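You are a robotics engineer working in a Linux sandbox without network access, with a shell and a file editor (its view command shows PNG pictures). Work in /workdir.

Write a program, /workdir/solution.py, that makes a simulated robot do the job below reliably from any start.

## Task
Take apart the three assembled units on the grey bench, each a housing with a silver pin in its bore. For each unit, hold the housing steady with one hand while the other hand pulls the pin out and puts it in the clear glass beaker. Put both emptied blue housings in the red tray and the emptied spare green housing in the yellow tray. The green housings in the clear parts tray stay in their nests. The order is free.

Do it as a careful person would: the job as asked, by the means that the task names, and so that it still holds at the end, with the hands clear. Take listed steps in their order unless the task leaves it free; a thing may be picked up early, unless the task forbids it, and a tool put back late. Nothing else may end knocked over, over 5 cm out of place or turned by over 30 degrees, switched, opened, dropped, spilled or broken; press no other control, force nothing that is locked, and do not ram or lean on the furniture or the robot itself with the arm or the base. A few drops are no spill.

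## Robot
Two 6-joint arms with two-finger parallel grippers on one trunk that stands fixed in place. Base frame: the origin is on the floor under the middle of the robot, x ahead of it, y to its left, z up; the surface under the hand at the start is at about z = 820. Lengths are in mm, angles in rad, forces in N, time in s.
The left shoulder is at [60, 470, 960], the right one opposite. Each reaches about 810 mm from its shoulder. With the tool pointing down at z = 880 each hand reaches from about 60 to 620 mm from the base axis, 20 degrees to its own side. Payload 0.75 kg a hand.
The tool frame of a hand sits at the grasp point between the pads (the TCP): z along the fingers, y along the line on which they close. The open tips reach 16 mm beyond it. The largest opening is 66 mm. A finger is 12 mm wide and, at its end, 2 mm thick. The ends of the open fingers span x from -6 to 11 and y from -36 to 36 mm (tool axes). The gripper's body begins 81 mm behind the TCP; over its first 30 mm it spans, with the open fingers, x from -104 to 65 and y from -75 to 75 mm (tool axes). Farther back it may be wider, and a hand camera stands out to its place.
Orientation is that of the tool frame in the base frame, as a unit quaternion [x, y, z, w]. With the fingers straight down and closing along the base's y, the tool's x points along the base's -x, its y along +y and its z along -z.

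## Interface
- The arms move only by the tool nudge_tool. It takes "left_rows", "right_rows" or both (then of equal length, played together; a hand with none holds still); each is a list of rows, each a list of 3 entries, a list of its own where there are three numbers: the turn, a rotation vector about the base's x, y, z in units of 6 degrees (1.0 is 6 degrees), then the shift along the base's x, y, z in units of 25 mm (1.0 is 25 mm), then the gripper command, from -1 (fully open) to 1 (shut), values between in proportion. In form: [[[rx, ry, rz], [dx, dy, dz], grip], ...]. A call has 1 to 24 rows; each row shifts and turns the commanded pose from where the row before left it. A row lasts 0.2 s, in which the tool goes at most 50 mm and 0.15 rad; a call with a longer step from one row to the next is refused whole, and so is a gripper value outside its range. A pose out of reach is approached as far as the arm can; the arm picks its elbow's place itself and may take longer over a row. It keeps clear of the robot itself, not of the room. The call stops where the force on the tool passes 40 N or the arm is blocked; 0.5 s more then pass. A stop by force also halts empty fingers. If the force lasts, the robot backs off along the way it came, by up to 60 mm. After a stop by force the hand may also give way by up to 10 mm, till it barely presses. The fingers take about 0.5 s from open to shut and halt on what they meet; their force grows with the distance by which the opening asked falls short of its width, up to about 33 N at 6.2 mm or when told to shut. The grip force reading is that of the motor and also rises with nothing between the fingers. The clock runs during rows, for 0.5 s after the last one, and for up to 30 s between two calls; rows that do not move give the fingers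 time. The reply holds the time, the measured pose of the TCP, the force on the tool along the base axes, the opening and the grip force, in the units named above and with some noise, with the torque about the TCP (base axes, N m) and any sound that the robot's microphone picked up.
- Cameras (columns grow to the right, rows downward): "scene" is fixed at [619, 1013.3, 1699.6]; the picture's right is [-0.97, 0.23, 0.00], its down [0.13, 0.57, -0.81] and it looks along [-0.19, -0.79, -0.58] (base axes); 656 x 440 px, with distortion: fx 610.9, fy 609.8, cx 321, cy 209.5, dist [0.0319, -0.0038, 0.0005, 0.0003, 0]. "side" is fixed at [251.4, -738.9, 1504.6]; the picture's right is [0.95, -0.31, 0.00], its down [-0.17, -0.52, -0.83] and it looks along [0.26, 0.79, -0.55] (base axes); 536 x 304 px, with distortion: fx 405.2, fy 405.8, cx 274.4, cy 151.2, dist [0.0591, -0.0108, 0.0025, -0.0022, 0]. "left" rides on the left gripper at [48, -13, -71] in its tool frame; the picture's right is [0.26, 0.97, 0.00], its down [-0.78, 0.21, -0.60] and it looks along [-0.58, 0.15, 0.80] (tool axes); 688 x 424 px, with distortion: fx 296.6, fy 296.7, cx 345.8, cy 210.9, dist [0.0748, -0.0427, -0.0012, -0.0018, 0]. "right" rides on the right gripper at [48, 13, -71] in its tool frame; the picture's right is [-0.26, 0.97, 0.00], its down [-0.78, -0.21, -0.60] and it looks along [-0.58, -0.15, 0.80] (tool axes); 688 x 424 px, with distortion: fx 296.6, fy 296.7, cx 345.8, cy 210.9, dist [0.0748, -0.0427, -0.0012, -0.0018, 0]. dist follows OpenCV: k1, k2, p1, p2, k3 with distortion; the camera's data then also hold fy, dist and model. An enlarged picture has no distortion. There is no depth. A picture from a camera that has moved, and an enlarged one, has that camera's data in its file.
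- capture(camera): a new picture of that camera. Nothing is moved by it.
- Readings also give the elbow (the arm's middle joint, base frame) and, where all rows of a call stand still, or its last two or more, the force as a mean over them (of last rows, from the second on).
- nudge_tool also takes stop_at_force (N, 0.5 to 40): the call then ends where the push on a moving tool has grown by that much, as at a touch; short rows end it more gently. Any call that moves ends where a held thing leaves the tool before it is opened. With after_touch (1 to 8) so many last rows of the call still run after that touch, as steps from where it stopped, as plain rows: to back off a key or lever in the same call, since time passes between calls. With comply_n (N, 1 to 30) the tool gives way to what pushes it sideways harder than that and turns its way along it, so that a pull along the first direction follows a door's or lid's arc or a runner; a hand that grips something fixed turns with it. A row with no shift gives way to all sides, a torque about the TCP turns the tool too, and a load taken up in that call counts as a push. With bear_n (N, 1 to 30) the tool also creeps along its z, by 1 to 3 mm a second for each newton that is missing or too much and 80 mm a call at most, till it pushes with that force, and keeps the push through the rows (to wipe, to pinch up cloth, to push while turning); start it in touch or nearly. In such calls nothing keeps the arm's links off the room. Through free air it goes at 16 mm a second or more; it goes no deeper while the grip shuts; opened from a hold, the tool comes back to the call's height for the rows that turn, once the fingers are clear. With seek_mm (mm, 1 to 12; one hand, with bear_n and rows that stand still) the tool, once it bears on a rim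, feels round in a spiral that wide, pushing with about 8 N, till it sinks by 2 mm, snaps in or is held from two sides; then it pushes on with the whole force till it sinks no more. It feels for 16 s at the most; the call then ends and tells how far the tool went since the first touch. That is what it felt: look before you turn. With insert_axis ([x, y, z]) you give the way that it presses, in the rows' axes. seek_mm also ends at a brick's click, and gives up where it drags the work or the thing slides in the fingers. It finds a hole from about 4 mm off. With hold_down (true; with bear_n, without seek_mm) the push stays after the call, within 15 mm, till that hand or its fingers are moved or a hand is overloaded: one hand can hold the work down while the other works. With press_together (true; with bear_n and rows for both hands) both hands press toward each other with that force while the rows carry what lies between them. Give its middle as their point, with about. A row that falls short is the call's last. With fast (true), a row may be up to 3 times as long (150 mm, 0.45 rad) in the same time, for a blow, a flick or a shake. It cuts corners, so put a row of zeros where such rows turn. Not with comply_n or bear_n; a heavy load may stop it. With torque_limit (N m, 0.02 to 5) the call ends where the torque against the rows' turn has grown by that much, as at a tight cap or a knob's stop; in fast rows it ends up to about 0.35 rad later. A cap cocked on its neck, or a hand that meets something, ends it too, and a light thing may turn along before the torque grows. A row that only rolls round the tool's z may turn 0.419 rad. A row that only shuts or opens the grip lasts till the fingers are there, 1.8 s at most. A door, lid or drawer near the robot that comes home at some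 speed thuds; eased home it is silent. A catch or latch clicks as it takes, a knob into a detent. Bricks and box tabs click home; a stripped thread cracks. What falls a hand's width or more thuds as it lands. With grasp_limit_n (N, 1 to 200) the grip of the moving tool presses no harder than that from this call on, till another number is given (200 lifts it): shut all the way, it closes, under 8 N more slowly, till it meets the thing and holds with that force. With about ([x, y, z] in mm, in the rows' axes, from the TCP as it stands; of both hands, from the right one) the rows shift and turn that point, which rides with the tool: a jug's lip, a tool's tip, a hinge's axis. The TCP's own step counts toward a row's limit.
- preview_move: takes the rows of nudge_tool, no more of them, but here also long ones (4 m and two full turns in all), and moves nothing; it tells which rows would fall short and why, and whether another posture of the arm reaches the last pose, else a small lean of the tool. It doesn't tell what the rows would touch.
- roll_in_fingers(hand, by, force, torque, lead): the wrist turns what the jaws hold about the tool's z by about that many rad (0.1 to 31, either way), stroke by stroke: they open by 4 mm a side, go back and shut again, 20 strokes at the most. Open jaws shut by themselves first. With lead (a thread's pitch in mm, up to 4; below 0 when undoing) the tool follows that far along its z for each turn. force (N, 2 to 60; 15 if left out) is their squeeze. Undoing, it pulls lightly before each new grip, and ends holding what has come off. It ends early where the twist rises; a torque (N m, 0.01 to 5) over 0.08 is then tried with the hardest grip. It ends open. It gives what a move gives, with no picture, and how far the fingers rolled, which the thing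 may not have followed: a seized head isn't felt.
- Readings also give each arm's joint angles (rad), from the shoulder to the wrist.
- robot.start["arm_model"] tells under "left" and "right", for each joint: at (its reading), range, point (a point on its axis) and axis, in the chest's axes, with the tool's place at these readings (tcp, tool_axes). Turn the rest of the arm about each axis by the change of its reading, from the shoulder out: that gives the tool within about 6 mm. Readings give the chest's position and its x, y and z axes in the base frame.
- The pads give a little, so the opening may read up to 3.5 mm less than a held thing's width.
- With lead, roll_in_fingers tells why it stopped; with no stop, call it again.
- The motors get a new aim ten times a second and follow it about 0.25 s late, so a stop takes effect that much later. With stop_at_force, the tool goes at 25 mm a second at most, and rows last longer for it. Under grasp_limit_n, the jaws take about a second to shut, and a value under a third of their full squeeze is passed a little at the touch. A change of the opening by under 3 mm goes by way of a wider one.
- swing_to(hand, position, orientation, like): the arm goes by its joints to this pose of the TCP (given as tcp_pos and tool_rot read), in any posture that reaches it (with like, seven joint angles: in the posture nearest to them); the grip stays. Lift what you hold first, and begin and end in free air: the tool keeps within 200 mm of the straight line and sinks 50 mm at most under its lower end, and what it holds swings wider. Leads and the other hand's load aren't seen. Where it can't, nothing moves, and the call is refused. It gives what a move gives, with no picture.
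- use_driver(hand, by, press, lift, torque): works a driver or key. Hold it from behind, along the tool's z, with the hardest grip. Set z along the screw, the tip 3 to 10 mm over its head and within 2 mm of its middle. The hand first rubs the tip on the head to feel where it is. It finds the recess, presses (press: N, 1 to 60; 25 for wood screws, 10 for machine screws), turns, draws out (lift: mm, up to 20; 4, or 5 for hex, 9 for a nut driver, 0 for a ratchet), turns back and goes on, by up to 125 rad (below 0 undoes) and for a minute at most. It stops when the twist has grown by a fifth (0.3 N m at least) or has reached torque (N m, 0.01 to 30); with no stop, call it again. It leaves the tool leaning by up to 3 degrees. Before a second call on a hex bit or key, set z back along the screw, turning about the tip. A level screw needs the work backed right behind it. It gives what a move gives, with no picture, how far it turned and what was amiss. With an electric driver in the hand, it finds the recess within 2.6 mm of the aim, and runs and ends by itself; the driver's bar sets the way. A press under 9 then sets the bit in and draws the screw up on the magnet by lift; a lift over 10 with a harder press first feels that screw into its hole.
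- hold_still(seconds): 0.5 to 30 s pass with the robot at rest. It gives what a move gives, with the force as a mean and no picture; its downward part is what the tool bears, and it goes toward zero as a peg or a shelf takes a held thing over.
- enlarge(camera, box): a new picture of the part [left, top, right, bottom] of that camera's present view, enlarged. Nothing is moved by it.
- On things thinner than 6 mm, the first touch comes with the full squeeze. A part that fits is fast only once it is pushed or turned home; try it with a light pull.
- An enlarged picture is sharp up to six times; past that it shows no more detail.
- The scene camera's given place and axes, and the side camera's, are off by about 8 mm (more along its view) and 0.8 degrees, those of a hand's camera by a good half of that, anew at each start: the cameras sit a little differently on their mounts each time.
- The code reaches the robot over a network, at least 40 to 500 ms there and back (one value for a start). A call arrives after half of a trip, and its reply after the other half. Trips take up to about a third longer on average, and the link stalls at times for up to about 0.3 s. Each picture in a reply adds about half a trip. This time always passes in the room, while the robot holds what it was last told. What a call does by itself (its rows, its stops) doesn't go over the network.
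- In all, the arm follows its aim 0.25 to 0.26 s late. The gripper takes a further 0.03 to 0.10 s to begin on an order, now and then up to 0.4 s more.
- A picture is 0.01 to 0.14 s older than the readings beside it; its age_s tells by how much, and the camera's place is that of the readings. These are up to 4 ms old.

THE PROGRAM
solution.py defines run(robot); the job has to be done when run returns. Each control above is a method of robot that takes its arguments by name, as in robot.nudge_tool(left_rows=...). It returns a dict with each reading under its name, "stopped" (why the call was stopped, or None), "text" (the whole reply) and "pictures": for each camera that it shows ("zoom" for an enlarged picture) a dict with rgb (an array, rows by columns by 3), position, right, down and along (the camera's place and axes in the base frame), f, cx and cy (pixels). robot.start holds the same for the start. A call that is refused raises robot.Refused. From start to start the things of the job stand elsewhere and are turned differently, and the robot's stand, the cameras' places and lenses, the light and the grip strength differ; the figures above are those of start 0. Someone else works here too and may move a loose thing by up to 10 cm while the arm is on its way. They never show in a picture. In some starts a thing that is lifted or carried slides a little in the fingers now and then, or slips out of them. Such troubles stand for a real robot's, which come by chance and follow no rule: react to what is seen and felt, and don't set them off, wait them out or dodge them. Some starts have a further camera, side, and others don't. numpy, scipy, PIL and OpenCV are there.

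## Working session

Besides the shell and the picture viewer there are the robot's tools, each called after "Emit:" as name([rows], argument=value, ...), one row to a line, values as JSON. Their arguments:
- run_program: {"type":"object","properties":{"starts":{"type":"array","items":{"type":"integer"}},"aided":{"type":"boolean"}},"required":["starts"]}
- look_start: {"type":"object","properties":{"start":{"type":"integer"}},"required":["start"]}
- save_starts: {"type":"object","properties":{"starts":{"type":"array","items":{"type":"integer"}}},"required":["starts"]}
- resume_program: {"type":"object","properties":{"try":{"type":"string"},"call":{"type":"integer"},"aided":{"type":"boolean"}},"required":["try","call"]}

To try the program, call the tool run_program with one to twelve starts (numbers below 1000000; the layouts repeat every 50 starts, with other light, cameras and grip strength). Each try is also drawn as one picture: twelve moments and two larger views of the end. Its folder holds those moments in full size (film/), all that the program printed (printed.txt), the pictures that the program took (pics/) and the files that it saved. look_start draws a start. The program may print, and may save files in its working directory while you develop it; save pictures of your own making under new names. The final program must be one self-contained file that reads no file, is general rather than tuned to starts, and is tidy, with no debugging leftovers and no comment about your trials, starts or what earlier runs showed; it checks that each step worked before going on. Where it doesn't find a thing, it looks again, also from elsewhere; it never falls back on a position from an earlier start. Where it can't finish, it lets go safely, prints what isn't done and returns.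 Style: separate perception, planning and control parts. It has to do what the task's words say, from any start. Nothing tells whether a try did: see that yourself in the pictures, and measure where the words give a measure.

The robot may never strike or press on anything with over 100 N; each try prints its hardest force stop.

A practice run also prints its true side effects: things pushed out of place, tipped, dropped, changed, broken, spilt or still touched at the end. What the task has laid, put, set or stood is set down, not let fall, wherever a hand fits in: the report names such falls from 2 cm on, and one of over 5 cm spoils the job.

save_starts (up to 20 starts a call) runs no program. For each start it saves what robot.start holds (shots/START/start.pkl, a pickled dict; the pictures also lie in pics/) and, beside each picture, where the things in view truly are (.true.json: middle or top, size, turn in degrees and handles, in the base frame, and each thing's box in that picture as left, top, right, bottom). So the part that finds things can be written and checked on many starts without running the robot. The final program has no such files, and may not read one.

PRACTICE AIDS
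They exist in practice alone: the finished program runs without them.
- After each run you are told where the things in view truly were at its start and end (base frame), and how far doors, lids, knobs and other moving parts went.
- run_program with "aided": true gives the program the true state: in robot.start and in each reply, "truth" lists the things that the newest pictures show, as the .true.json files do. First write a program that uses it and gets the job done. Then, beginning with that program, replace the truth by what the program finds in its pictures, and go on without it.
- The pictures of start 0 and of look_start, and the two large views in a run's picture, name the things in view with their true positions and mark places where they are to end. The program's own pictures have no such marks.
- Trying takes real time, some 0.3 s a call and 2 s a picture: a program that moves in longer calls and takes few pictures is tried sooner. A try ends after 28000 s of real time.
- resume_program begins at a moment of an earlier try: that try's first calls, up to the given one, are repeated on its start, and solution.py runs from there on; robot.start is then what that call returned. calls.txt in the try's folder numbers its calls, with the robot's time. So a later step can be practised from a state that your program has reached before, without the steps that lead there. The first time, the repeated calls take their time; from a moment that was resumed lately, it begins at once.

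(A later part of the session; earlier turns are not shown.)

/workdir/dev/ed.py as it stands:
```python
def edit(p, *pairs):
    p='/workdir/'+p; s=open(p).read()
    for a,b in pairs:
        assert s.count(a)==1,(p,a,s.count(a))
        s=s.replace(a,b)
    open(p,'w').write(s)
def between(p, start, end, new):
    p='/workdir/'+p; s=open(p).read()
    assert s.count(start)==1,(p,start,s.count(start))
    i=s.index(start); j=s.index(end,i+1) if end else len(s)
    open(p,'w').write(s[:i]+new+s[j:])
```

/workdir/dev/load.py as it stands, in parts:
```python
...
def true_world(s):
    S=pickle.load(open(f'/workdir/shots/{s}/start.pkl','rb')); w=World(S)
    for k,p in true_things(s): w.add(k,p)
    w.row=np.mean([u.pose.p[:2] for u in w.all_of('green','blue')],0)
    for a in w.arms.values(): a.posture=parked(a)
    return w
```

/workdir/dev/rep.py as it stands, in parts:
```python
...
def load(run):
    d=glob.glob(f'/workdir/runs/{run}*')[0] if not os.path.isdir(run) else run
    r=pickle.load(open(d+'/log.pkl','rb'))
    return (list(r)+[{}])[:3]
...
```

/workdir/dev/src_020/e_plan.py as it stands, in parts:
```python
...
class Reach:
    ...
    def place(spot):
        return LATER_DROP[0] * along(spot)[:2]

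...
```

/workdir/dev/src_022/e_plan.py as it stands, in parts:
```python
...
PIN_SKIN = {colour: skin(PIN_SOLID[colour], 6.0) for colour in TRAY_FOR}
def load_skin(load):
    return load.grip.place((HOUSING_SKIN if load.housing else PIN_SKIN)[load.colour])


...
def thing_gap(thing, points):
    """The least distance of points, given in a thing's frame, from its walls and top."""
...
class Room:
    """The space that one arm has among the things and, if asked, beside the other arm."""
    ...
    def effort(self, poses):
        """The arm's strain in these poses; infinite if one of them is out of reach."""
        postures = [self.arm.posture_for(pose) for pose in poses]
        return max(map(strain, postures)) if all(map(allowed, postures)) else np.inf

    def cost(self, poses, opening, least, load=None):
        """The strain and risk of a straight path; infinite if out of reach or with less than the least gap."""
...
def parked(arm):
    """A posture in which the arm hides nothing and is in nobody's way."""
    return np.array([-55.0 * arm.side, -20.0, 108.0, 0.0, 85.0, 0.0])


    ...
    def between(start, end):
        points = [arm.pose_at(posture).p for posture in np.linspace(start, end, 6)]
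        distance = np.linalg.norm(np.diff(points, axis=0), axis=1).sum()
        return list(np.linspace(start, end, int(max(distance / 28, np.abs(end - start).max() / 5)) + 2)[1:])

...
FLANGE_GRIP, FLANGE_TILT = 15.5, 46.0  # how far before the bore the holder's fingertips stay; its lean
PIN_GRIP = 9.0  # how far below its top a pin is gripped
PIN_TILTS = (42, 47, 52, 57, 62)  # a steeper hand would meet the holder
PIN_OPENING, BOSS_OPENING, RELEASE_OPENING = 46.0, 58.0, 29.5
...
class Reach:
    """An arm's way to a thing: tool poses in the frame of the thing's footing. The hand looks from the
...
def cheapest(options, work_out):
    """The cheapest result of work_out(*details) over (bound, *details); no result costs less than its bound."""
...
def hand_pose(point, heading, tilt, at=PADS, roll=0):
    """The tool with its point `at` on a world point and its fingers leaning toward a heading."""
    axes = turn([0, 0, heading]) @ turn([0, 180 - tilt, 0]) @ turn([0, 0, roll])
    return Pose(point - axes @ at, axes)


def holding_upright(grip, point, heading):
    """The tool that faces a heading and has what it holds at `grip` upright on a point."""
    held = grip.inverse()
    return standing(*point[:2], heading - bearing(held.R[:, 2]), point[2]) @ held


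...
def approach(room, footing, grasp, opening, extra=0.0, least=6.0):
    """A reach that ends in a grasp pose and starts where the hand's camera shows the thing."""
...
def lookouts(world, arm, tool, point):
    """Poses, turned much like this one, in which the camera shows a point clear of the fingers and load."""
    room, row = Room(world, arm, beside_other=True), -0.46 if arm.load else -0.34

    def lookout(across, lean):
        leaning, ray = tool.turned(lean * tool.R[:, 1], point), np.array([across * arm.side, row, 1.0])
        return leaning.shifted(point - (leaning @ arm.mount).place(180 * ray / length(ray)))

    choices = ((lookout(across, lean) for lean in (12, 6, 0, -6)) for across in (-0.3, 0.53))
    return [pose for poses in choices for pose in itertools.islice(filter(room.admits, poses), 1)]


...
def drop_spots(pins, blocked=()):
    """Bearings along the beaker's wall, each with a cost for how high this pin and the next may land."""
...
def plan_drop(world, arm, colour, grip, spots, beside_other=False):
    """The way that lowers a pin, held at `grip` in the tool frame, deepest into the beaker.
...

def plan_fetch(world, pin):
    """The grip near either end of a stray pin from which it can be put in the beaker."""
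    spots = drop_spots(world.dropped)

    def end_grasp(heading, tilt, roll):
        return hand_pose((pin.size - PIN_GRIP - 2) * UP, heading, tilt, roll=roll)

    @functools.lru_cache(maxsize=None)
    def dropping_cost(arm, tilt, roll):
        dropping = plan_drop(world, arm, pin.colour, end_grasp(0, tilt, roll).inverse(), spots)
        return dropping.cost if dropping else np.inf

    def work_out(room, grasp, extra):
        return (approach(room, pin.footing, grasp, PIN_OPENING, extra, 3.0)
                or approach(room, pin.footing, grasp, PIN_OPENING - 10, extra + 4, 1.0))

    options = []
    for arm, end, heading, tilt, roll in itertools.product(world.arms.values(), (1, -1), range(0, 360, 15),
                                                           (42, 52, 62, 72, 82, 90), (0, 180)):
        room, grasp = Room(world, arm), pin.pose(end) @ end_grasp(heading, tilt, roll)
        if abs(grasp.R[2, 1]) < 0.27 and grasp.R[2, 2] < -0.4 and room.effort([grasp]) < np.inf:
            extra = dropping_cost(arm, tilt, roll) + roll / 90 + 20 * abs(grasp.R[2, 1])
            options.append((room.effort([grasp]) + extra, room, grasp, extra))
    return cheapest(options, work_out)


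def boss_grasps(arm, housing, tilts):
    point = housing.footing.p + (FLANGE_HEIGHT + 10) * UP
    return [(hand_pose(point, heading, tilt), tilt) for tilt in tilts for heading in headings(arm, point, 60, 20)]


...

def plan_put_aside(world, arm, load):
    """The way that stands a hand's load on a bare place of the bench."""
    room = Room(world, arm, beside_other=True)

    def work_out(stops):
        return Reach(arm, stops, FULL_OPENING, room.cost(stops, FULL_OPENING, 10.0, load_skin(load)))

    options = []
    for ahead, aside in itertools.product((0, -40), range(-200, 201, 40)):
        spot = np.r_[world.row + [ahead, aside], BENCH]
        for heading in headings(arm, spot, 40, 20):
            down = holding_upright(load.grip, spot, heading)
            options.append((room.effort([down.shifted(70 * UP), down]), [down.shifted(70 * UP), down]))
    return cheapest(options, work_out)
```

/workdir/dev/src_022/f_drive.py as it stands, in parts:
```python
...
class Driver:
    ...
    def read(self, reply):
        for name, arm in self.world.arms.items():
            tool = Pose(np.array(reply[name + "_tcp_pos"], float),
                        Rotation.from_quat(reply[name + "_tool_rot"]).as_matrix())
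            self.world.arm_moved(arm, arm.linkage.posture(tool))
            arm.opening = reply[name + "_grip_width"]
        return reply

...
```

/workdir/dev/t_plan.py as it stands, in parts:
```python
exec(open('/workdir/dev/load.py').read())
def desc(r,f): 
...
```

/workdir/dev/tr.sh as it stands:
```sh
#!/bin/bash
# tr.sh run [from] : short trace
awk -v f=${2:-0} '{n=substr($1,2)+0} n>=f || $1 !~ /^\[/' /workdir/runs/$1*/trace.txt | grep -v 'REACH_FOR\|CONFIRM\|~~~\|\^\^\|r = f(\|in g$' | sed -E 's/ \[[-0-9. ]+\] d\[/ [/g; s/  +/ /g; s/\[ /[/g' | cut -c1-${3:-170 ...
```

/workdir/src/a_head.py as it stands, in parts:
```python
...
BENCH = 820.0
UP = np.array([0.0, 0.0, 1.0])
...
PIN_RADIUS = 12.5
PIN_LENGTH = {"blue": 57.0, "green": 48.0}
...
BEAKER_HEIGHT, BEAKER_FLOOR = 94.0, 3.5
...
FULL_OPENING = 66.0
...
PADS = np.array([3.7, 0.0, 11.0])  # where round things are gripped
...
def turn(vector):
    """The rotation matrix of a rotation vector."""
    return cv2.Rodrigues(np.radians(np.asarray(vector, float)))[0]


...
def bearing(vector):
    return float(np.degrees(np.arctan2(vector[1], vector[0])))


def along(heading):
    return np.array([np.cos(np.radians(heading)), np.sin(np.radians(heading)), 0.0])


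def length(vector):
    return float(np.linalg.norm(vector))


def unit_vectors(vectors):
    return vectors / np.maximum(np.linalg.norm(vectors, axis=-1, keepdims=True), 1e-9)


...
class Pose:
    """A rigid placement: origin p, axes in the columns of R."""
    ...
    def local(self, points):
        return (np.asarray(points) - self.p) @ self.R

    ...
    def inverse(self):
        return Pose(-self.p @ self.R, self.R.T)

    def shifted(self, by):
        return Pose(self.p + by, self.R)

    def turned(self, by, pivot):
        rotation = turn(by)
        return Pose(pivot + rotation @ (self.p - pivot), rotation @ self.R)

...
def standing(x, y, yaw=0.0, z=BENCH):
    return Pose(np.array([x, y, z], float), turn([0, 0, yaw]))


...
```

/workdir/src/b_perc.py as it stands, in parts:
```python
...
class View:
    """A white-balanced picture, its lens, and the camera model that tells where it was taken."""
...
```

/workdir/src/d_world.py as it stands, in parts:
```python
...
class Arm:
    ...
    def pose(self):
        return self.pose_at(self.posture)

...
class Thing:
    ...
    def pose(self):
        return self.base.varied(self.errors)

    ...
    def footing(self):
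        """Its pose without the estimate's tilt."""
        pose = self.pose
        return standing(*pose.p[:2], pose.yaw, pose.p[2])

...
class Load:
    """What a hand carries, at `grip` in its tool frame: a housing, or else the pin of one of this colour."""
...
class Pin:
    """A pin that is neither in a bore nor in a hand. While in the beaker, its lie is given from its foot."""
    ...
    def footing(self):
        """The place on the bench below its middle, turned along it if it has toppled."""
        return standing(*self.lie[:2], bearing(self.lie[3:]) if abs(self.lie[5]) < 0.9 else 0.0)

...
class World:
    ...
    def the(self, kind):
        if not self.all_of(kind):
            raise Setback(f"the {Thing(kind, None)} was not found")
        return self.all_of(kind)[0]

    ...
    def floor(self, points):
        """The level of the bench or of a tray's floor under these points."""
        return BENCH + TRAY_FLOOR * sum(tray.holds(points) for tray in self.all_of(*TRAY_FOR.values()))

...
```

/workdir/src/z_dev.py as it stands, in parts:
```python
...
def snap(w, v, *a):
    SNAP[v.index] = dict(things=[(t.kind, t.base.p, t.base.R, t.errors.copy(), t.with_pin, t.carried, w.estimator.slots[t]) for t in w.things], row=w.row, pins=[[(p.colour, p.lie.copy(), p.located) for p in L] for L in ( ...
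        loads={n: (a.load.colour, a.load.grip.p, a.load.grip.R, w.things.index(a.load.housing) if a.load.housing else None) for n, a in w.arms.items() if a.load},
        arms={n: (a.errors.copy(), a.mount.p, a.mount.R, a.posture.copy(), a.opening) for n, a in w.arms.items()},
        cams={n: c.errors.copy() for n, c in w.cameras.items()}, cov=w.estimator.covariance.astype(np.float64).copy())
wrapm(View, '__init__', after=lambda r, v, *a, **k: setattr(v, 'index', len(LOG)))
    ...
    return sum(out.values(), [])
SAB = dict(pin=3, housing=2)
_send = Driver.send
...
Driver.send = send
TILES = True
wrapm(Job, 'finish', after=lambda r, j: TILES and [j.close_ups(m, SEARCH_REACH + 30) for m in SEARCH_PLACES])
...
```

```bash
cd /workdir; ls runs/022_start59; grep -h "lower" runs/022*/trace.txt | awk '{print $NF}' | tr '\n' ' '; for r in 52 56 59; do echo "== $r"; dev/tr.sh 022_start$r 0 200 | grep -A12 'FETCH' | grep -v see | cut -c1-150 | head -34; done
```

```text
calls.txt
film
film.png
log.pkl
pics
printed.txt
solution.py
trace.txt
69 51 70 58 20 4 70 50 70 51 4 70 42 2 4 70 59 16 3 == 52
[110] FETCH cpu 37
[112] stray [481.5 17.4 820. ] True 0.61 [478.6 18.1 833.1] [6.5 -7.6 0.2] [([559.0, 35.0, 854.0], 37, -71.0), ([483.0, 15.0, 833.0], 90, -139.0), ([3
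[113] go left x1 1.1 [-0.1 -0.2 1.1]
[115] go left x2 1.4 [-0.6 -0.5 -1.2]
[116] opening left 16.5 -> 24.0
[117] TAKE_STOCK cpu 42
[122] pins [('b', [-4, 4, 33], 33)] 2 [0.48] true [([-3, 3, 34], 37)]
[122] DROP left cpu 45
[127] put blue [640.6 -201.7 820. ] -> [637. -201.8 820. ] -7
== 56
[58] FETCH cpu 20
[61] stray [489.6 -37.1 820. ] True 0.41 [486.3 -37.3 833.5] [4.7 8.8 0.3] [([410.0, -150.0, 848.0], 0, -90.0), ([483.0, -38.0, 833.0], 90, -28.0), ([
[62] go right x1 1.5 [-0.9 -1.1 -0.4]
[63] go right x1 0.7 [-0. 0.6 -0.3]
[64] opening right 16.5 -> 24.0
[65] SETBACK the right hand lost its load
[65] TAKE_STOCK cpu 26
[66] opening right 46.0 -> 46.0
[72] SEARCH_FOR cpu 27
[74] stray [499.3 -8.9 820. ] True 0.56 [479.2 -52.3 848.6] [-0. 1.2 9.9] [([410.0, -150.0, 848.0], 0, -90.0), ([473.0, -50.0, 848.0], 0, -36.0), ([41
--
[78] FETCH cpu 31
[80] stray [479.2 -52.3 820. ] True 0.8 [478.4 -57.3 853. ] [0. 1.4 9.9] [([410.0, -150.0, 848.0], 0, -90.0), ([473.0, -50.0, 848.0], 0, -36.0), ([410
[81] go right x1 2.2 [-1. -1.6 -1.1]
[83] go right x2 1.3 [0.4 0.7 1.1]
[84] opening right 16.5 -> 23.7
[85] STOP stopped in row 7 (right hand): the held thing left the tool; the commanded pose is now the measured one
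[85] SETBACK the right hand lost its load
[85] TAKE_STOCK cpu 35
[86] opening right 46.0 -> 45.7
[91] SEARCH_FOR cpu 37
--
[97] FETCH cpu 40
[100] stray [444.1 -101. 820. ] True 0.4 [449.8 -96.4 836.1] [5.3 -8.5 0. ] [([410.0, -150.0, 848.0], 0, -90.0), ([441.0, -101.0, 833.0], 90, -153.0),
[100] SETBACK the left arm cannot follow its path
[100] TAKE_STOCK cpu 46
[107] SEARCH_FOR cpu 47
[109] stray [449.8 -96.4 820. ] True 0.44 [444.4 -101.2 830.3] [4.5 -9. 0. ] [([410.0, -150.0, 848.0], 0, -90.0), ([441.0, -101.0, 833.0], 90, -153.0)
[109] TAKE_STOCK cpu 49
[113] FETCH cpu 50
[116] stray [444.4 -101.2 820. ] True 0.4 [441.4 -102. 832.7] [4. -9.2 -0.2] [([410.0, -150.0, 848.0], 0, -90.0), ([441.0, -101.0, 833.0], 90, -153.0)
[117] go left x1 1.2 [-1.2 -0.1 0.2]
[118] go left x1 1.0 [-0.7 -0.7 -0.3]
[119] opening left 16.5 -> 24.2
== 59
[57] FETCH cpu 18
[59] stray [516.8 65.5 820. ] True 0.62 [512.9 67.3 835.9] [6.9 -7.2 0.1] [([509.0, 62.0, 833.0], 90, -137.0), ([360.0, 30.0, 848.0], 0, -90.0), ([360
[60] go left x1 2.3 [0.5 -0.6 -2.2]
[61] go left x1 0.4 [0.1 -0.3 -0.2]
[62] opening left 16.5 -> 23.9
[63] TAKE_STOCK cpu 22
[68] DROP left cpu 23
[76] go left x2 2.5 [-0.6 0. -2.5]
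--
[248] FETCH cpu 79
[251] stray [357. 218.5 820. ] True 0.33 [362.7 218. 837.4] [-0.3 10. -0.6] [([624.0, 21.0, 852.0], 0, 160.0), ([653.0, 9.0, 904.0], 25, -36.0), ([352
[252] go left x1 2.3 [-0. -2.3 -0.1]
[253] go left x1 1.1 [-1. 0.1 -0.4]
[254] opening left 16.5 -> 24.0
[255] STOP stopped in row 7 (left hand): the held thing left the tool; the commanded pose is now the measured one
[255] SETBACK the left hand lost its load
[255] TAKE_STOCK cpu 83
[256] opening left 46.0 -> 46.2
[259] put green [365.8 162.5 821.8] -> [365. 170.1 821.8] 93
--
[269] FETCH cpu 95
[272] stray [377.9 217.1 820. ] False 0.31 [377.9 217.1 831.9] [-0.4 10. 0.2] 
[272] SETBACK the left hand's camera does not show the fallen pin as expected
[272] TAKE_STOCK cpu 99
[278] pins [('b', [-18, 6, 32], 0), ('b', [11, -6, 83], 25)] 2 [0.57, 0.27] true [([-18, 6, 32], 0), ([11, -6, 84], 25)]
[278] SEARCH_FOR cpu 103
[280] stray [377.9 217.1 820. ] True 0.36 [377.8 217. 831.6] [-0.5 10. 0.1] [([624.0, 21.0, 852.0], 0, 160.0), ([653.0, 9.0, 904.0], 25, -36.0), ([373
[280] TAKE_STOCK cpu 106
--
[284] FETCH cpu 111
[287] stray [377.8 217. 820. ] True 0.34 [373.1 217.2 837.7] [-0.2 10. -0.8] [([624.0, 21.0, 852.0], 0, 160.0), ([653.0, 9.0, 904.0], 25, -36.0), ([37
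[288] go left x1 0.8 [0.1 -0.8 0.2]
[289] go left x1 1.1 [-0.5 0.8 -0.4]
[290] opening left 16.5 -> 23.9
```

```bash
cd /workdir; OMP_NUM_THREADS=1 timeout 500 python dev/t_slip.py 022 2>&1 | cut -c1-200
```

```text
022_start50 424 left LEFT 31.8 0.0 [2.6, -2.0, 5.6] [ 3.2 -0.7 63.6] 7 [('spare', [362.0, 108.0, 830.0], 0)]
022_start50 204 right aluminium pin moved [ 21.2 -21.    8.9] tilt 90 122 w 24.0 24.0 z 174.0
022_start50 205 right aluminium pin moved [13.7  7.9  5.7] tilt 122 134 w 24.0 24.0 z 216.0
022_start50 210 right aluminium pin moved [ -5.7  -0.9 -10.5] tilt 134 163 w 24.0 24.0 z 152.0
022_start52 118 left aluminium pin moved [3.5 3.1 8.8] tilt 90 67 w 24.0 24.0 z 224.0
022_start52 123 left aluminium pin moved [-15.   16.2  -6.4] tilt 67 28 w 24.0 24.0 z 166.0
022_start52 124 left aluminium pin moved [-9.1 -5.1 -6.7] tilt 28 13 w 24.0 24.0 z 101.0
022_start54 163 left aluminium pin moved [28.7 14.6  2. ] tilt 89 75 w 24.0 23.9 z 233.0
022_start54 164 left aluminium pin moved [ 4.4 -4.2  1.6] tilt 75 70 w 23.9 23.8 z 226.0
022_start54 169 left aluminium pin moved [ -8.6 -12.4 -14.2] tilt 70 6 w 23.8 23.8 z 98.0
022_start54 173 left aluminium pin moved [ 9.  13.4 17.8] tilt 6 65 w 23.8 23.8 z 227.0
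022_start54 178 left aluminium pin moved [ -9.8 -12.9 -15.6] tilt 65 3 w 23.8 23.8 z 104.0
022_start54 182 left aluminium pin moved [ 7.8 13.7 16.5] tilt 3 65 w 23.8 23.8 z 222.0
022_start54 187 left aluminium pin moved [ -8.1 -13.3 -14.7] tilt 65 1 w 23.8 23.8 z 99.0
022_start54 191 left aluminium pin moved [ 8.5 13.1 16.1] tilt 0 62 w 23.8 23.8 z 226.0
022_start54 196 left aluminium pin moved [ -9.5 -12.2 -13. ] tilt 62 4 w 23.8 23.8 z 99.0
022_start54 200 left aluminium pin moved [10.1 13.4 16.9] tilt 4 56 w 23.8 23.8 z 221.0
022_start54 221 left aluminium pin moved [ -9.7 -12.6 -14.3] tilt 56 5 w 23.8 23.8 z 96.0
022_start54 225 left aluminium pin moved [ 7.  13.7 18. ] tilt 6 52 w 23.8 23.8 z 217.0
022_start54 230 left aluminium pin moved [ -8.2 -12.7 -14.8] tilt 52 10 w 23.8 23.8 z 97.0
022_start54 234 left aluminium pin moved [ 8.5 13.8 16.6] tilt 11 51 w 23.8 23.8 z 219.0
022_start54 239 left aluminium pin moved [ -5.8 -12.7 -12.7] tilt 51 11 w 23.8 23.8 z 92.0
022_start54 243 left aluminium pin moved [ 7.5 13.9 18.6] tilt 12 47 w 23.8 23.8 z 215.0
022_start54 248 left aluminium pin moved [ -8.3 -13.3 -15.4] tilt 47 14 w 23.8 23.8 z 95.0
022_start54 252 left aluminium pin moved [ 8.  13.2 16.2] tilt 15 47 w 23.8 23.8 z 215.0
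022_start56 121 left aluminium pin moved [24.2 15.1  5.9] tilt 90 135 w 24.2 24.1 z 219.0
022_start56 122 left aluminium pin moved [ 7.5 -9.6  3.5] tilt 135 135 w 24.1 24.1 z 218.0
022_start56 127 left aluminium pin moved [-3.6 -2.7 -8.4] tilt 135 168 w 24.1 24.1 z 138.0
022_start56 85 right LEFT 16.6 0.1 [1.7, 0.4, 0.9] [ 1.2 -0.2 63. ] 7 []
022_start59 69 left aluminium pin moved [-22.6 -11.7 -15.4] tilt 80 19 w 23.9 23.8 z 203.0
022_start59 255 left LEFT 16.2 0.1 [2.3, -1.2, 6.2] [ 2.1 -2.8 58.9] 7 [('short', [373.0, 214.0, 833.0], 90)]
022_start59 292 left short aluminium pin moved [26.2  7.7  3.9] tilt 90 65 w 23.9 23.9 z 226.0
022_start59 297 left short aluminium pin moved [-8.1  3.5 -4.1] tilt 65 8 w 23.9 23.9 z 112.0
022_start59 301 left short aluminium pin moved [ 9.2 -3.1  5. ] tilt 7 65 w 23.9 23.9 z 226.0
022_start59 306 left short aluminium pin moved [-8.7  3.8 -3.5] tilt 65 5 w 23.9 23.7 z 110.0
022_start59 310 left short aluminium pin moved [ 8.3 -3.1  5.2] tilt 5 62 w 23.7 23.7 z 227.0
022_start59 315 left short aluminium pin moved [-7.9  3.6 -4.8] tilt 62 5 w 23.7 23.7 z 111.0
022_start59 319 left short aluminium pin moved [ 8.8 -3.4  4.5] tilt 5 62 w 23.7 23.7 z 228.0
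022_start59 324 left short aluminium pin moved [-9.1  4.2 -3.8] tilt 62 2 w 23.7 23.7 z 114.0
022_start59 328 left short aluminium pin moved [ 9.3 -2.3  6.5] tilt 2 56 w 23.7 23.7 z 224.0
022_start59 349 left short aluminium pin moved [-6.2  3.4 -3.2] tilt 56 2 w 23.7 23.7 z 109.0
022_start59 353 left short aluminium pin moved [ 8.7 -2.8  4.4] tilt 2 55 w 23.7 23.7 z 223.0
022_start59 358 left short aluminium pin moved [-7.1  3.2 -3.6] tilt 55 2 w 23.7 23.5 z 107.0
022_start59 362 left short aluminium pin moved [ 9.1 -2.9  5.2] tilt 2 55 w 23.7 23.7 z 220.0
022_start59 367 left short aluminium pin moved [-6.6  3.9 -3.5] tilt 55 3 w 23.7 23.7 z 102.0
022_start59 371 left short aluminium pin moved [ 9.5 -3.5  5. ] tilt 3 54 w 23.7 23.7 z 219.0
022_start59 376 left short aluminium pin moved [-9.6  4.2 -3.9] tilt 54 3 w 23.7 23.7 z 104.0
022_start59 380 left short aluminium pin moved [ 7.7 -2.8  6.3] tilt 3 50 w 23.7 23.7 z 218.0
```

```bash
cd /workdir; python - <<'EOF'
import sys; sys.path.insert(0,'dev')
from ed import *
edit('src/e_plan.py',
('''    room, row = Room(world, arm, beside_other=True), -0.46 if arm.load else -0.34

''','''    room, row = Room(world, arm, beside_other=True), -0.46 if arm.load else -0.34
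    too_flat = max(0, np.degrees(np.arccos(np.clip(-tool.R[2, 2], -1, 1))) - max(PIN_TILTS))
    tool = tool.turned(too_flat * along(bearing(tool.R[:, 2]) + 90), point)

'''))
between('src/e_plan.py','def plan_fetch(','def boss_grasps','''def plan_fetch(world, pin):
    """The grip on a stray pin from which it can be put in the beaker, or else at least be put aside."""
    spots = drop_spots(world.dropped)

    def own_grasp(depth, heading, tilt, roll):
        return hand_pose((pin.size - depth) * UP, heading, tilt, roll=roll)

    @functools.lru_cache(maxsize=None)
    def dropping_cost(arm, depth, tilt, roll):
        dropping = plan_drop(world, arm, pin.colour, own_grasp(depth, 0, tilt, roll).inverse(), spots)
        return dropping.cost if dropping else 60.0 - depth

    def work_out(room, grasp, extra):
        return (approach(room, pin.footing, grasp, PIN_OPENING, extra, 4.0)
                or approach(room, pin.footing, grasp, PIN_OPENING - 12, extra + 6, 1.0))

    options = []
    for room, end, depth, heading, tilt, roll in itertools.product(
            [Room(world, arm) for arm in world.arms.values()], (1, -1), (FETCH_GRIP, pin.size / 2),
            range(0, 360, 15), (42, 52, 62, 72, 82, 90), (0, 180)):
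        grasp = pin.pose(end) @ own_grasp(depth, heading, tilt, roll)
        if abs(grasp.R[2, 1]) < 0.27 and grasp.R[2, 2] < -0.4 and room.effort([grasp]) < np.inf:
            extra = dropping_cost(room.arm, depth, tilt, roll) + roll / 90 + 20 * abs(grasp.R[2, 1])
            options.append((room.effort([grasp]) + extra, room, grasp, extra))
    return cheapest(options, work_out)


''')
edit('src/e_plan.py',('''PIN_GRIP = 9.0  # how far below its top a pin is gripped
''','''PIN_GRIP, FETCH_GRIP = 9.0, 15.0  # how far from its end a pin is gripped in its bore, and on the bench
'''))
between('src/e_plan.py','def plan_put_aside(',None,'''def plan_put_aside(world, arm, load):
    """The way that stands a hand's load on a bare place of the bench; a pin may also be laid there."""
    room, rests = Room(world, arm, beside_other=True), [load.grip]
    if not load.housing:
        facing_hand = load.grip @ standing(0, 0, bearing(-load.grip.R[2]), PIN_LENGTH[load.colour] / 2)
        rests.append(facing_hand @ Pose(np.array([-PIN_RADIUS, 0, 0]), turn([0, 90, 0])))

    def work_out(stops, extra):
        return Reach(arm, stops, FULL_OPENING, room.cost(stops, FULL_OPENING, 10.0, load_skin(load)) + extra)

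    options = []
    for rest, ahead, aside, heading in itertools.product(rests, (0, -40), range(-200, 201, 40), range(0, 360, 20)):
        down = holding_upright(rest, np.r_[world.row + [ahead, aside], BENCH], heading)
        stops, extra = [down.shifted(70 * UP), down], 3.0 * rests.index(rest)
        options.append((room.effort(stops) + extra, stops, extra))
    return cheapest(options, work_out)


''')
EOF
cat dev/load.py | head -40
cat > dev/t_fetch.py <<'EOF'
exec(open('/workdir/dev/load.py').read())
rng=np.random.default_rng(int(sys.argv[2])); ok=n=full=0
for s in eval(sys.argv[1]):
    w=true_world(s)
    for k in range(6):
        while True:
            pin=Pin('blue',np.r_[rng.uniform(320,650),rng.uniform(-220,220),BENCH+12.5,along(rng.uniform(0,180))])
            pin.lie[2]+=w.floor(pin.lie[:3])-BENCH
            pts=pin.pose().place(PIN_SKIN['blue'])
            gaps=[thing_gap(t,t.footing.local(pts)) for t in w.things]
            if min(gaps)>0 and length((pin.lie[:3]-w.the('beaker').pose.p)[:2])>40: break
        t0=time.time(); r=plan_fetch(w,pin); n+=1; ok+=bool(r); t1=time.time()-t0; note='NO GRIP'
        if r:
            arm=r.arm; grasp=pin.footing@r.stops[-1]
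            foot=max(pin.pose(1),pin.pose(-1),key=lambda end: length(end.p-grasp.place(PADS)))
            arm.load=Load('blue',grasp.inverse()@foot); arm.opening=24
            d=plan_drop(w,arm,'blue',arm.load.grip,drop_spots([])); b=w.the('beaker')
            L=lookouts(w,arm,d.stops[1],b.pose.p+BEAKER_HEIGHT*UP) if d else []
            el=[round(np.degrees(np.arcsin(unit_vectors((p@arm.mount).p-b.pose.p-BEAKER_HEIGHT*UP)[2]))) for p in L]
            a=plan_put_aside(w,arm,arm.load)
            note=f"{arm.name} cost {r.cost:.0f} depth {57-foot.local(grasp.place(PADS))[2]:.0f} foot {d and round((d.stops[-1]@arm.load.grip).p[2])} looks {el} aside {a and (round((a.stops[-1]@arm.load.grip).R[2,2],2), round(a.stops[-1].place(load_skin(arm.load))[:,2].min()-BENCH,1))}"
            full+=bool(d and L); arm.load=None; arm.opening=66
        print(s,pin.lie[:2].round(),round(pin.footing.yaw),'gap',round(min(gaps)),w.things[np.argmin(gaps)].kind,'in tray' if pin.lie[2]>834 else '',note.replace('np.float64',''),f'{t1:.0f}s',flush=True)
print(ok,full,'of',n)
EOF
export OMP_NUM_THREADS=1; (timeout 560 python dev/t_fetch.py "range(0,4)" 1 > dev/p0.txt 2>&1 & timeout 560 python dev/t_fetch.py "range(4,8)" 2 > dev/p1.txt 2>&1; wait); cat dev/p0.txt dev/p1.txt
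```

```text
import glob,pickle,json,sys,time
exec(''.join(open(f).read() for f in sorted(glob.glob('/workdir/src/[a-y]_*.py'))))
np.set_printoptions(precision=1,suppress=True,linewidth=220)
KIND={'bearing housing':'blue','spare bearing housing':'green','reject tray':'red','hold tray':'yellow','lab beaker':'beaker'}
def true_things(s):
    T={}
    for f in glob.glob(f'/workdir/shots/{s}/pics/*.true.json'):
        for t in json.load(open(f))['things']:
            if t['name'] in KIND and (t['centre'][2]<850 or 'beaker' in t['name']): T[t['name'],tuple(t['centre'])]=t
    return [(KIND[t['name']],standing(*t['centre'][:2],t['yaw'])) for k,t in sorted(T.items())]
def true_world(s):
    S=pickle.load(open(f'/workdir/shots/{s}/start.pkl','rb')); w=World(S)
    for k,p in true_things(s): w.add(k,p)
    w.row=np.mean([u.pose.p[:2] for u in w.all_of('green','blue')],0)
    for a in w.arms.values(): a.posture=parked(a)
    return w
Traceback (most recent call last):
  File "/workdir/dev/t_fetch.py", line 18, in <module>
    L=lookouts(w,arm,d.stops[1],b.pose.p+BEAKER_HEIGHT*UP) if d else []
      ~~~~~~~~^^^^^^^^^^^^^^^^^^^^^^^^^^^^^^^^^^^^^^^^^^^^
  File "<string>", line 1463, in lookouts
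  File "<string>", line 1462, in <genexpr>
  File "<string>", line 1460, in lookout
  File "<string>", line 95, in __matmul__
AttributeError: 'NoneType' object has no attribute 'p'
Traceback (most recent call last):
  File "/workdir/dev/t_fetch.py", line 18, in <module>
    L=lookouts(w,arm,d.stops[1],b.pose.p+BEAKER_HEIGHT*UP) if d else []
      ~~~~~~~~^^^^^^^^^^^^^^^^^^^^^^^^^^^^^^^^^^^^^^^^^^^^
  File "<string>", line 1463, in lookouts
  File "<string>", line 1462, in <genexpr>
  File "<string>", line 1460, in lookout
  File "<string>", line 95, in __matmul__
AttributeError: 'NoneType' object has no attribute 'p'
```

```bash
cd /workdir; python - <<'EOF'
import sys; sys.path.insert(0,'dev')
from ed import *
edit('dev/load.py',("    for a in w.arms.values(): a.posture=parked(a)\n","""    for n,a in w.arms.items():
        a.posture=parked(a); a.mount=Pose(np.array(S[n+'_tcp_pos']),Rotation.from_quat(S[n+'_tool_rot']).as_matrix()).inverse()@View(S['pictures'][n],None).stated
"""))
EOF
export OMP_NUM_THREADS=1; (timeout 560 python dev/t_fetch.py "range(0,4)" 1 > dev/p0.txt 2>&1 & timeout 560 python dev/t_fetch.py "range(4,8)" 2 > dev/p1.txt 2>&1; wait); cat dev/p0.txt dev/p1.txt
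```

```text
0 [489. 198.] 26 gap 13 yellow in tray left cost 13 depth 15 foot 60 looks [24, 31] aside ((0.0), (-0.0)) 5s
0 [ 470. -161.] 73 gap 67 blue  right cost 12 depth 15 foot 54 looks [34, 39] aside ((1.0), (0.0)) 4s
0 [ 387. -105.] 135 gap 7 blue  right cost 14 depth 15 foot 60 looks [24, 31] aside ((0.0), (-0.0)) 7s
0 [637.  99.] 97 gap 51 beaker  left cost 20 depth 15 foot 58 looks [40, 37] aside ((1.0), (0.0)) 3s
0 [ 490. -169.] 112 gap 46 red  right cost 13 depth 15 foot 62 looks [24, 21] aside ((0.0), (-0.0)) 4s
0 [341.  62.] 153 gap 7 green  left cost 18 depth 15 foot 54 looks [34, 39] aside ((1.0), (0.0)) 10s
1 [488.   5.] 136 gap 41 beaker  left cost 14 depth 15 foot 60 looks [31, 28] aside ((0.0), (-0.0)) 6s
1 [ 580. -136.] 144 gap 3 red in tray right cost 21 depth 15 foot 64 looks [24, 31] aside ((0.0), (0.2)) 4s
1 [ 383. -184.] 154 gap 33 blue  right cost 13 depth 15 foot 60 looks [24, 26] aside ((0.0), (-0.0)) 5s
1 [604. 166.] 85 gap 24 yellow in tray left cost 18 depth 28 foot 66 looks [50, 35] aside ((1.0), (0.0)) 5s
1 [ 410. -217.] 116 gap 65 blue  right cost 13 depth 15 foot 60 looks [24, 26] aside ((0.0), (-0.0)) 4s
1 [ 638. -154.] 87 gap 5 red in tray NO GRIP 3s
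2 [328.  76.] 165 gap 1 blue  left cost 11 depth 15 foot 48 looks [38, 47] aside ((1.0), (0.0)) 8s
2 [401. 118.] 38 gap 14 green  left cost 13 depth 15 foot 60 looks [18, 31] aside ((0.0), (-0.0)) 6s
2 [ 594. -192.] 149 gap 4 red in tray right cost 23 depth 28 foot 74 looks [18, 31] aside ((0.0), (-0.0)) 4s
2 [433.  19.] 35 gap 19 blue  left cost 18 depth 15 foot 60 looks [18, 31] aside ((-0.0), (-0.0)) 7s
2 [ 649. -113.] 46 gap 3 red in tray right cost 16 depth 15 foot 58 looks [40, 32] aside ((1.0), (0.0)) 2s
2 [459.  73.] 82 gap 58 beaker  left cost 11 depth 15 foot 54 looks [34, 39] aside ((1.0), (0.0)) 6s
3 [424. -82.] 104 gap 21 red  right cost 19 depth 15 foot 64 looks [24, 31] aside ((0.0), (-0.0)) 7s
3 [571.  43.] 165 gap 26 beaker  left cost 31 depth 28 foot None looks [] aside ((0.0), (-0.0)) 3s
3 [487. 125.] 53 gap 5 yellow  left cost 15 depth 15 foot 64 looks [24, 31] aside ((0.0), (-0.0)) 6s
3 [574.  11.] 27 gap 18 beaker  NO GRIP 3s
3 [638. -43.] 53 gap 47 red  right cost 14 depth 15 foot 54 looks [28, 39] aside ((1.0), (0.0)) 2s
3 [598. -48.] 175 gap 34 red  NO GRIP 3s
21 20 of 24
4 [406. -89.] 147 gap 8 blue  right cost 17 depth 15 foot 48 looks [43, 47] aside ((1.0), (0.0)) 8s
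4 [350.  44.] 131 gap 25 blue  left cost 13 depth 15 foot 60 looks [24, 31] aside ((0.0), (-0.0)) 9s
4 [537.  27.] 27 gap 3 yellow  left cost 35 depth 15 foot 64 looks [36, 28] aside ((0.0), (0.2)) 7s
4 [463.  74.] 76 gap 22 green  right cost 18 depth 15 foot 58 looks [24, 26] aside ((1.0), (0.0)) 7s
4 [529. 206.] 123 gap 16 yellow  left cost 20 depth 15 foot 64 looks [24, 31] aside ((0.0), (0.2)) 5s
4 [489. 172.] 140 gap 9 yellow  left cost 13 depth 15 foot 58 looks [24, 31] aside ((1.0), (0.0)) 4s
5 [425. 187.] 85 gap 69 green  left cost 12 depth 15 foot 58 looks [24, 26] aside ((1.0), (0.0)) 4s
5 [387. 169.] 122 gap 50 green  left cost 13 depth 15 foot 60 looks [24, 26] aside ((0.0), (-0.0)) 4s
5 [490.  41.] 155 gap 26 green  left cost 13 depth 15 foot 60 looks [24, 26] aside ((0.0), (-0.0)) 4s
5 [465. 173.] 110 gap 55 yellow  left cost 12 depth 15 foot 58 looks [24, 26] aside ((1.0), (0.0)) 4s
5 [594.  -1.] 125 gap 13 beaker  left cost 14 depth 15 foot 58 looks [34, 34] aside ((1.0), (0.0)) 2s
5 [432.  10.] 39 gap 8 green  right cost 14 depth 15 foot 62 looks [24, 21] aside ((0.0), (-0.0)) 7s
6 [ 353. -203.] 126 gap 33 blue  right cost 11 depth 15 foot 48 looks [43, 47] aside ((1.0), (0.0)) 6s
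6 [447. 208.] 107 gap 2 yellow  left cost 13 depth 15 foot 48 looks [38, 42] aside ((1.0), (0.0)) 5s
6 [ 357. -211.] 150 gap 35 blue  right cost 11 depth 15 foot 48 looks [43, 47] aside ((1.0), (0.0)) 5s
6 [353. -22.] 88 gap 21 blue  right cost 12 depth 15 foot 48 looks [43, 47] aside ((1.0), (0.0)) 9s
6 [418. 188.] 141 gap 21 yellow  left cost 15 depth 15 foot 62 looks [31, 34] aside ((0.0), (-0.0)) 5s
6 [324. -89.] 2 gap 42 blue  right cost 11 depth 15 foot 48 looks [43, 47] aside ((1.0), (0.0)) 9s
7 [ 593. -171.] 10 gap 22 red in tray right cost 19 depth 28 foot None looks [] aside ((0.0), (-0.0)) 2s
7 [336. -49.] 66 gap 43 blue  left cost 12 depth 15 foot 58 looks [24, 26] aside ((1.0), (0.0)) 5s
7 [ 493. -217.] 27 gap 9 red  right cost 17 depth 15 foot 62 looks [31, 18] aside ((0.0), (-0.0)) 2s
7 [522. -94.] 164 gap 7 red  right cost 15 depth 15 foot 60 looks [24, 31] aside ((0.0), (-0.0)) 3s
7 [381. -19.] 120 gap 8 blue  right cost 14 depth 15 foot 62 looks [24, 31] aside ((0.0), (-0.0)) 5s
7 [337. 210.] 111 gap 29 green  left cost 13 depth 15 foot 60 looks [24, 26] aside ((0.0), (-0.0)) 4s
24 23 of 24
```

```bash
cd /workdir; python - <<'EOF'
import sys; sys.path.insert(0,'dev')
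from ed import *
edit('src/e_plan.py',("-1, 1))) - max(PIN_TILTS))","-1, 1))) - 55)"))
edit('src/z_dev.py',("SAB = dict(pin=3, housing=2)","SAB = dict(pin=3, housing=1)"),("TILES = True","TILES = False"))
EOF
dev/mk.sh; python -c "import solution"
```

```text
2434 solution.py
```

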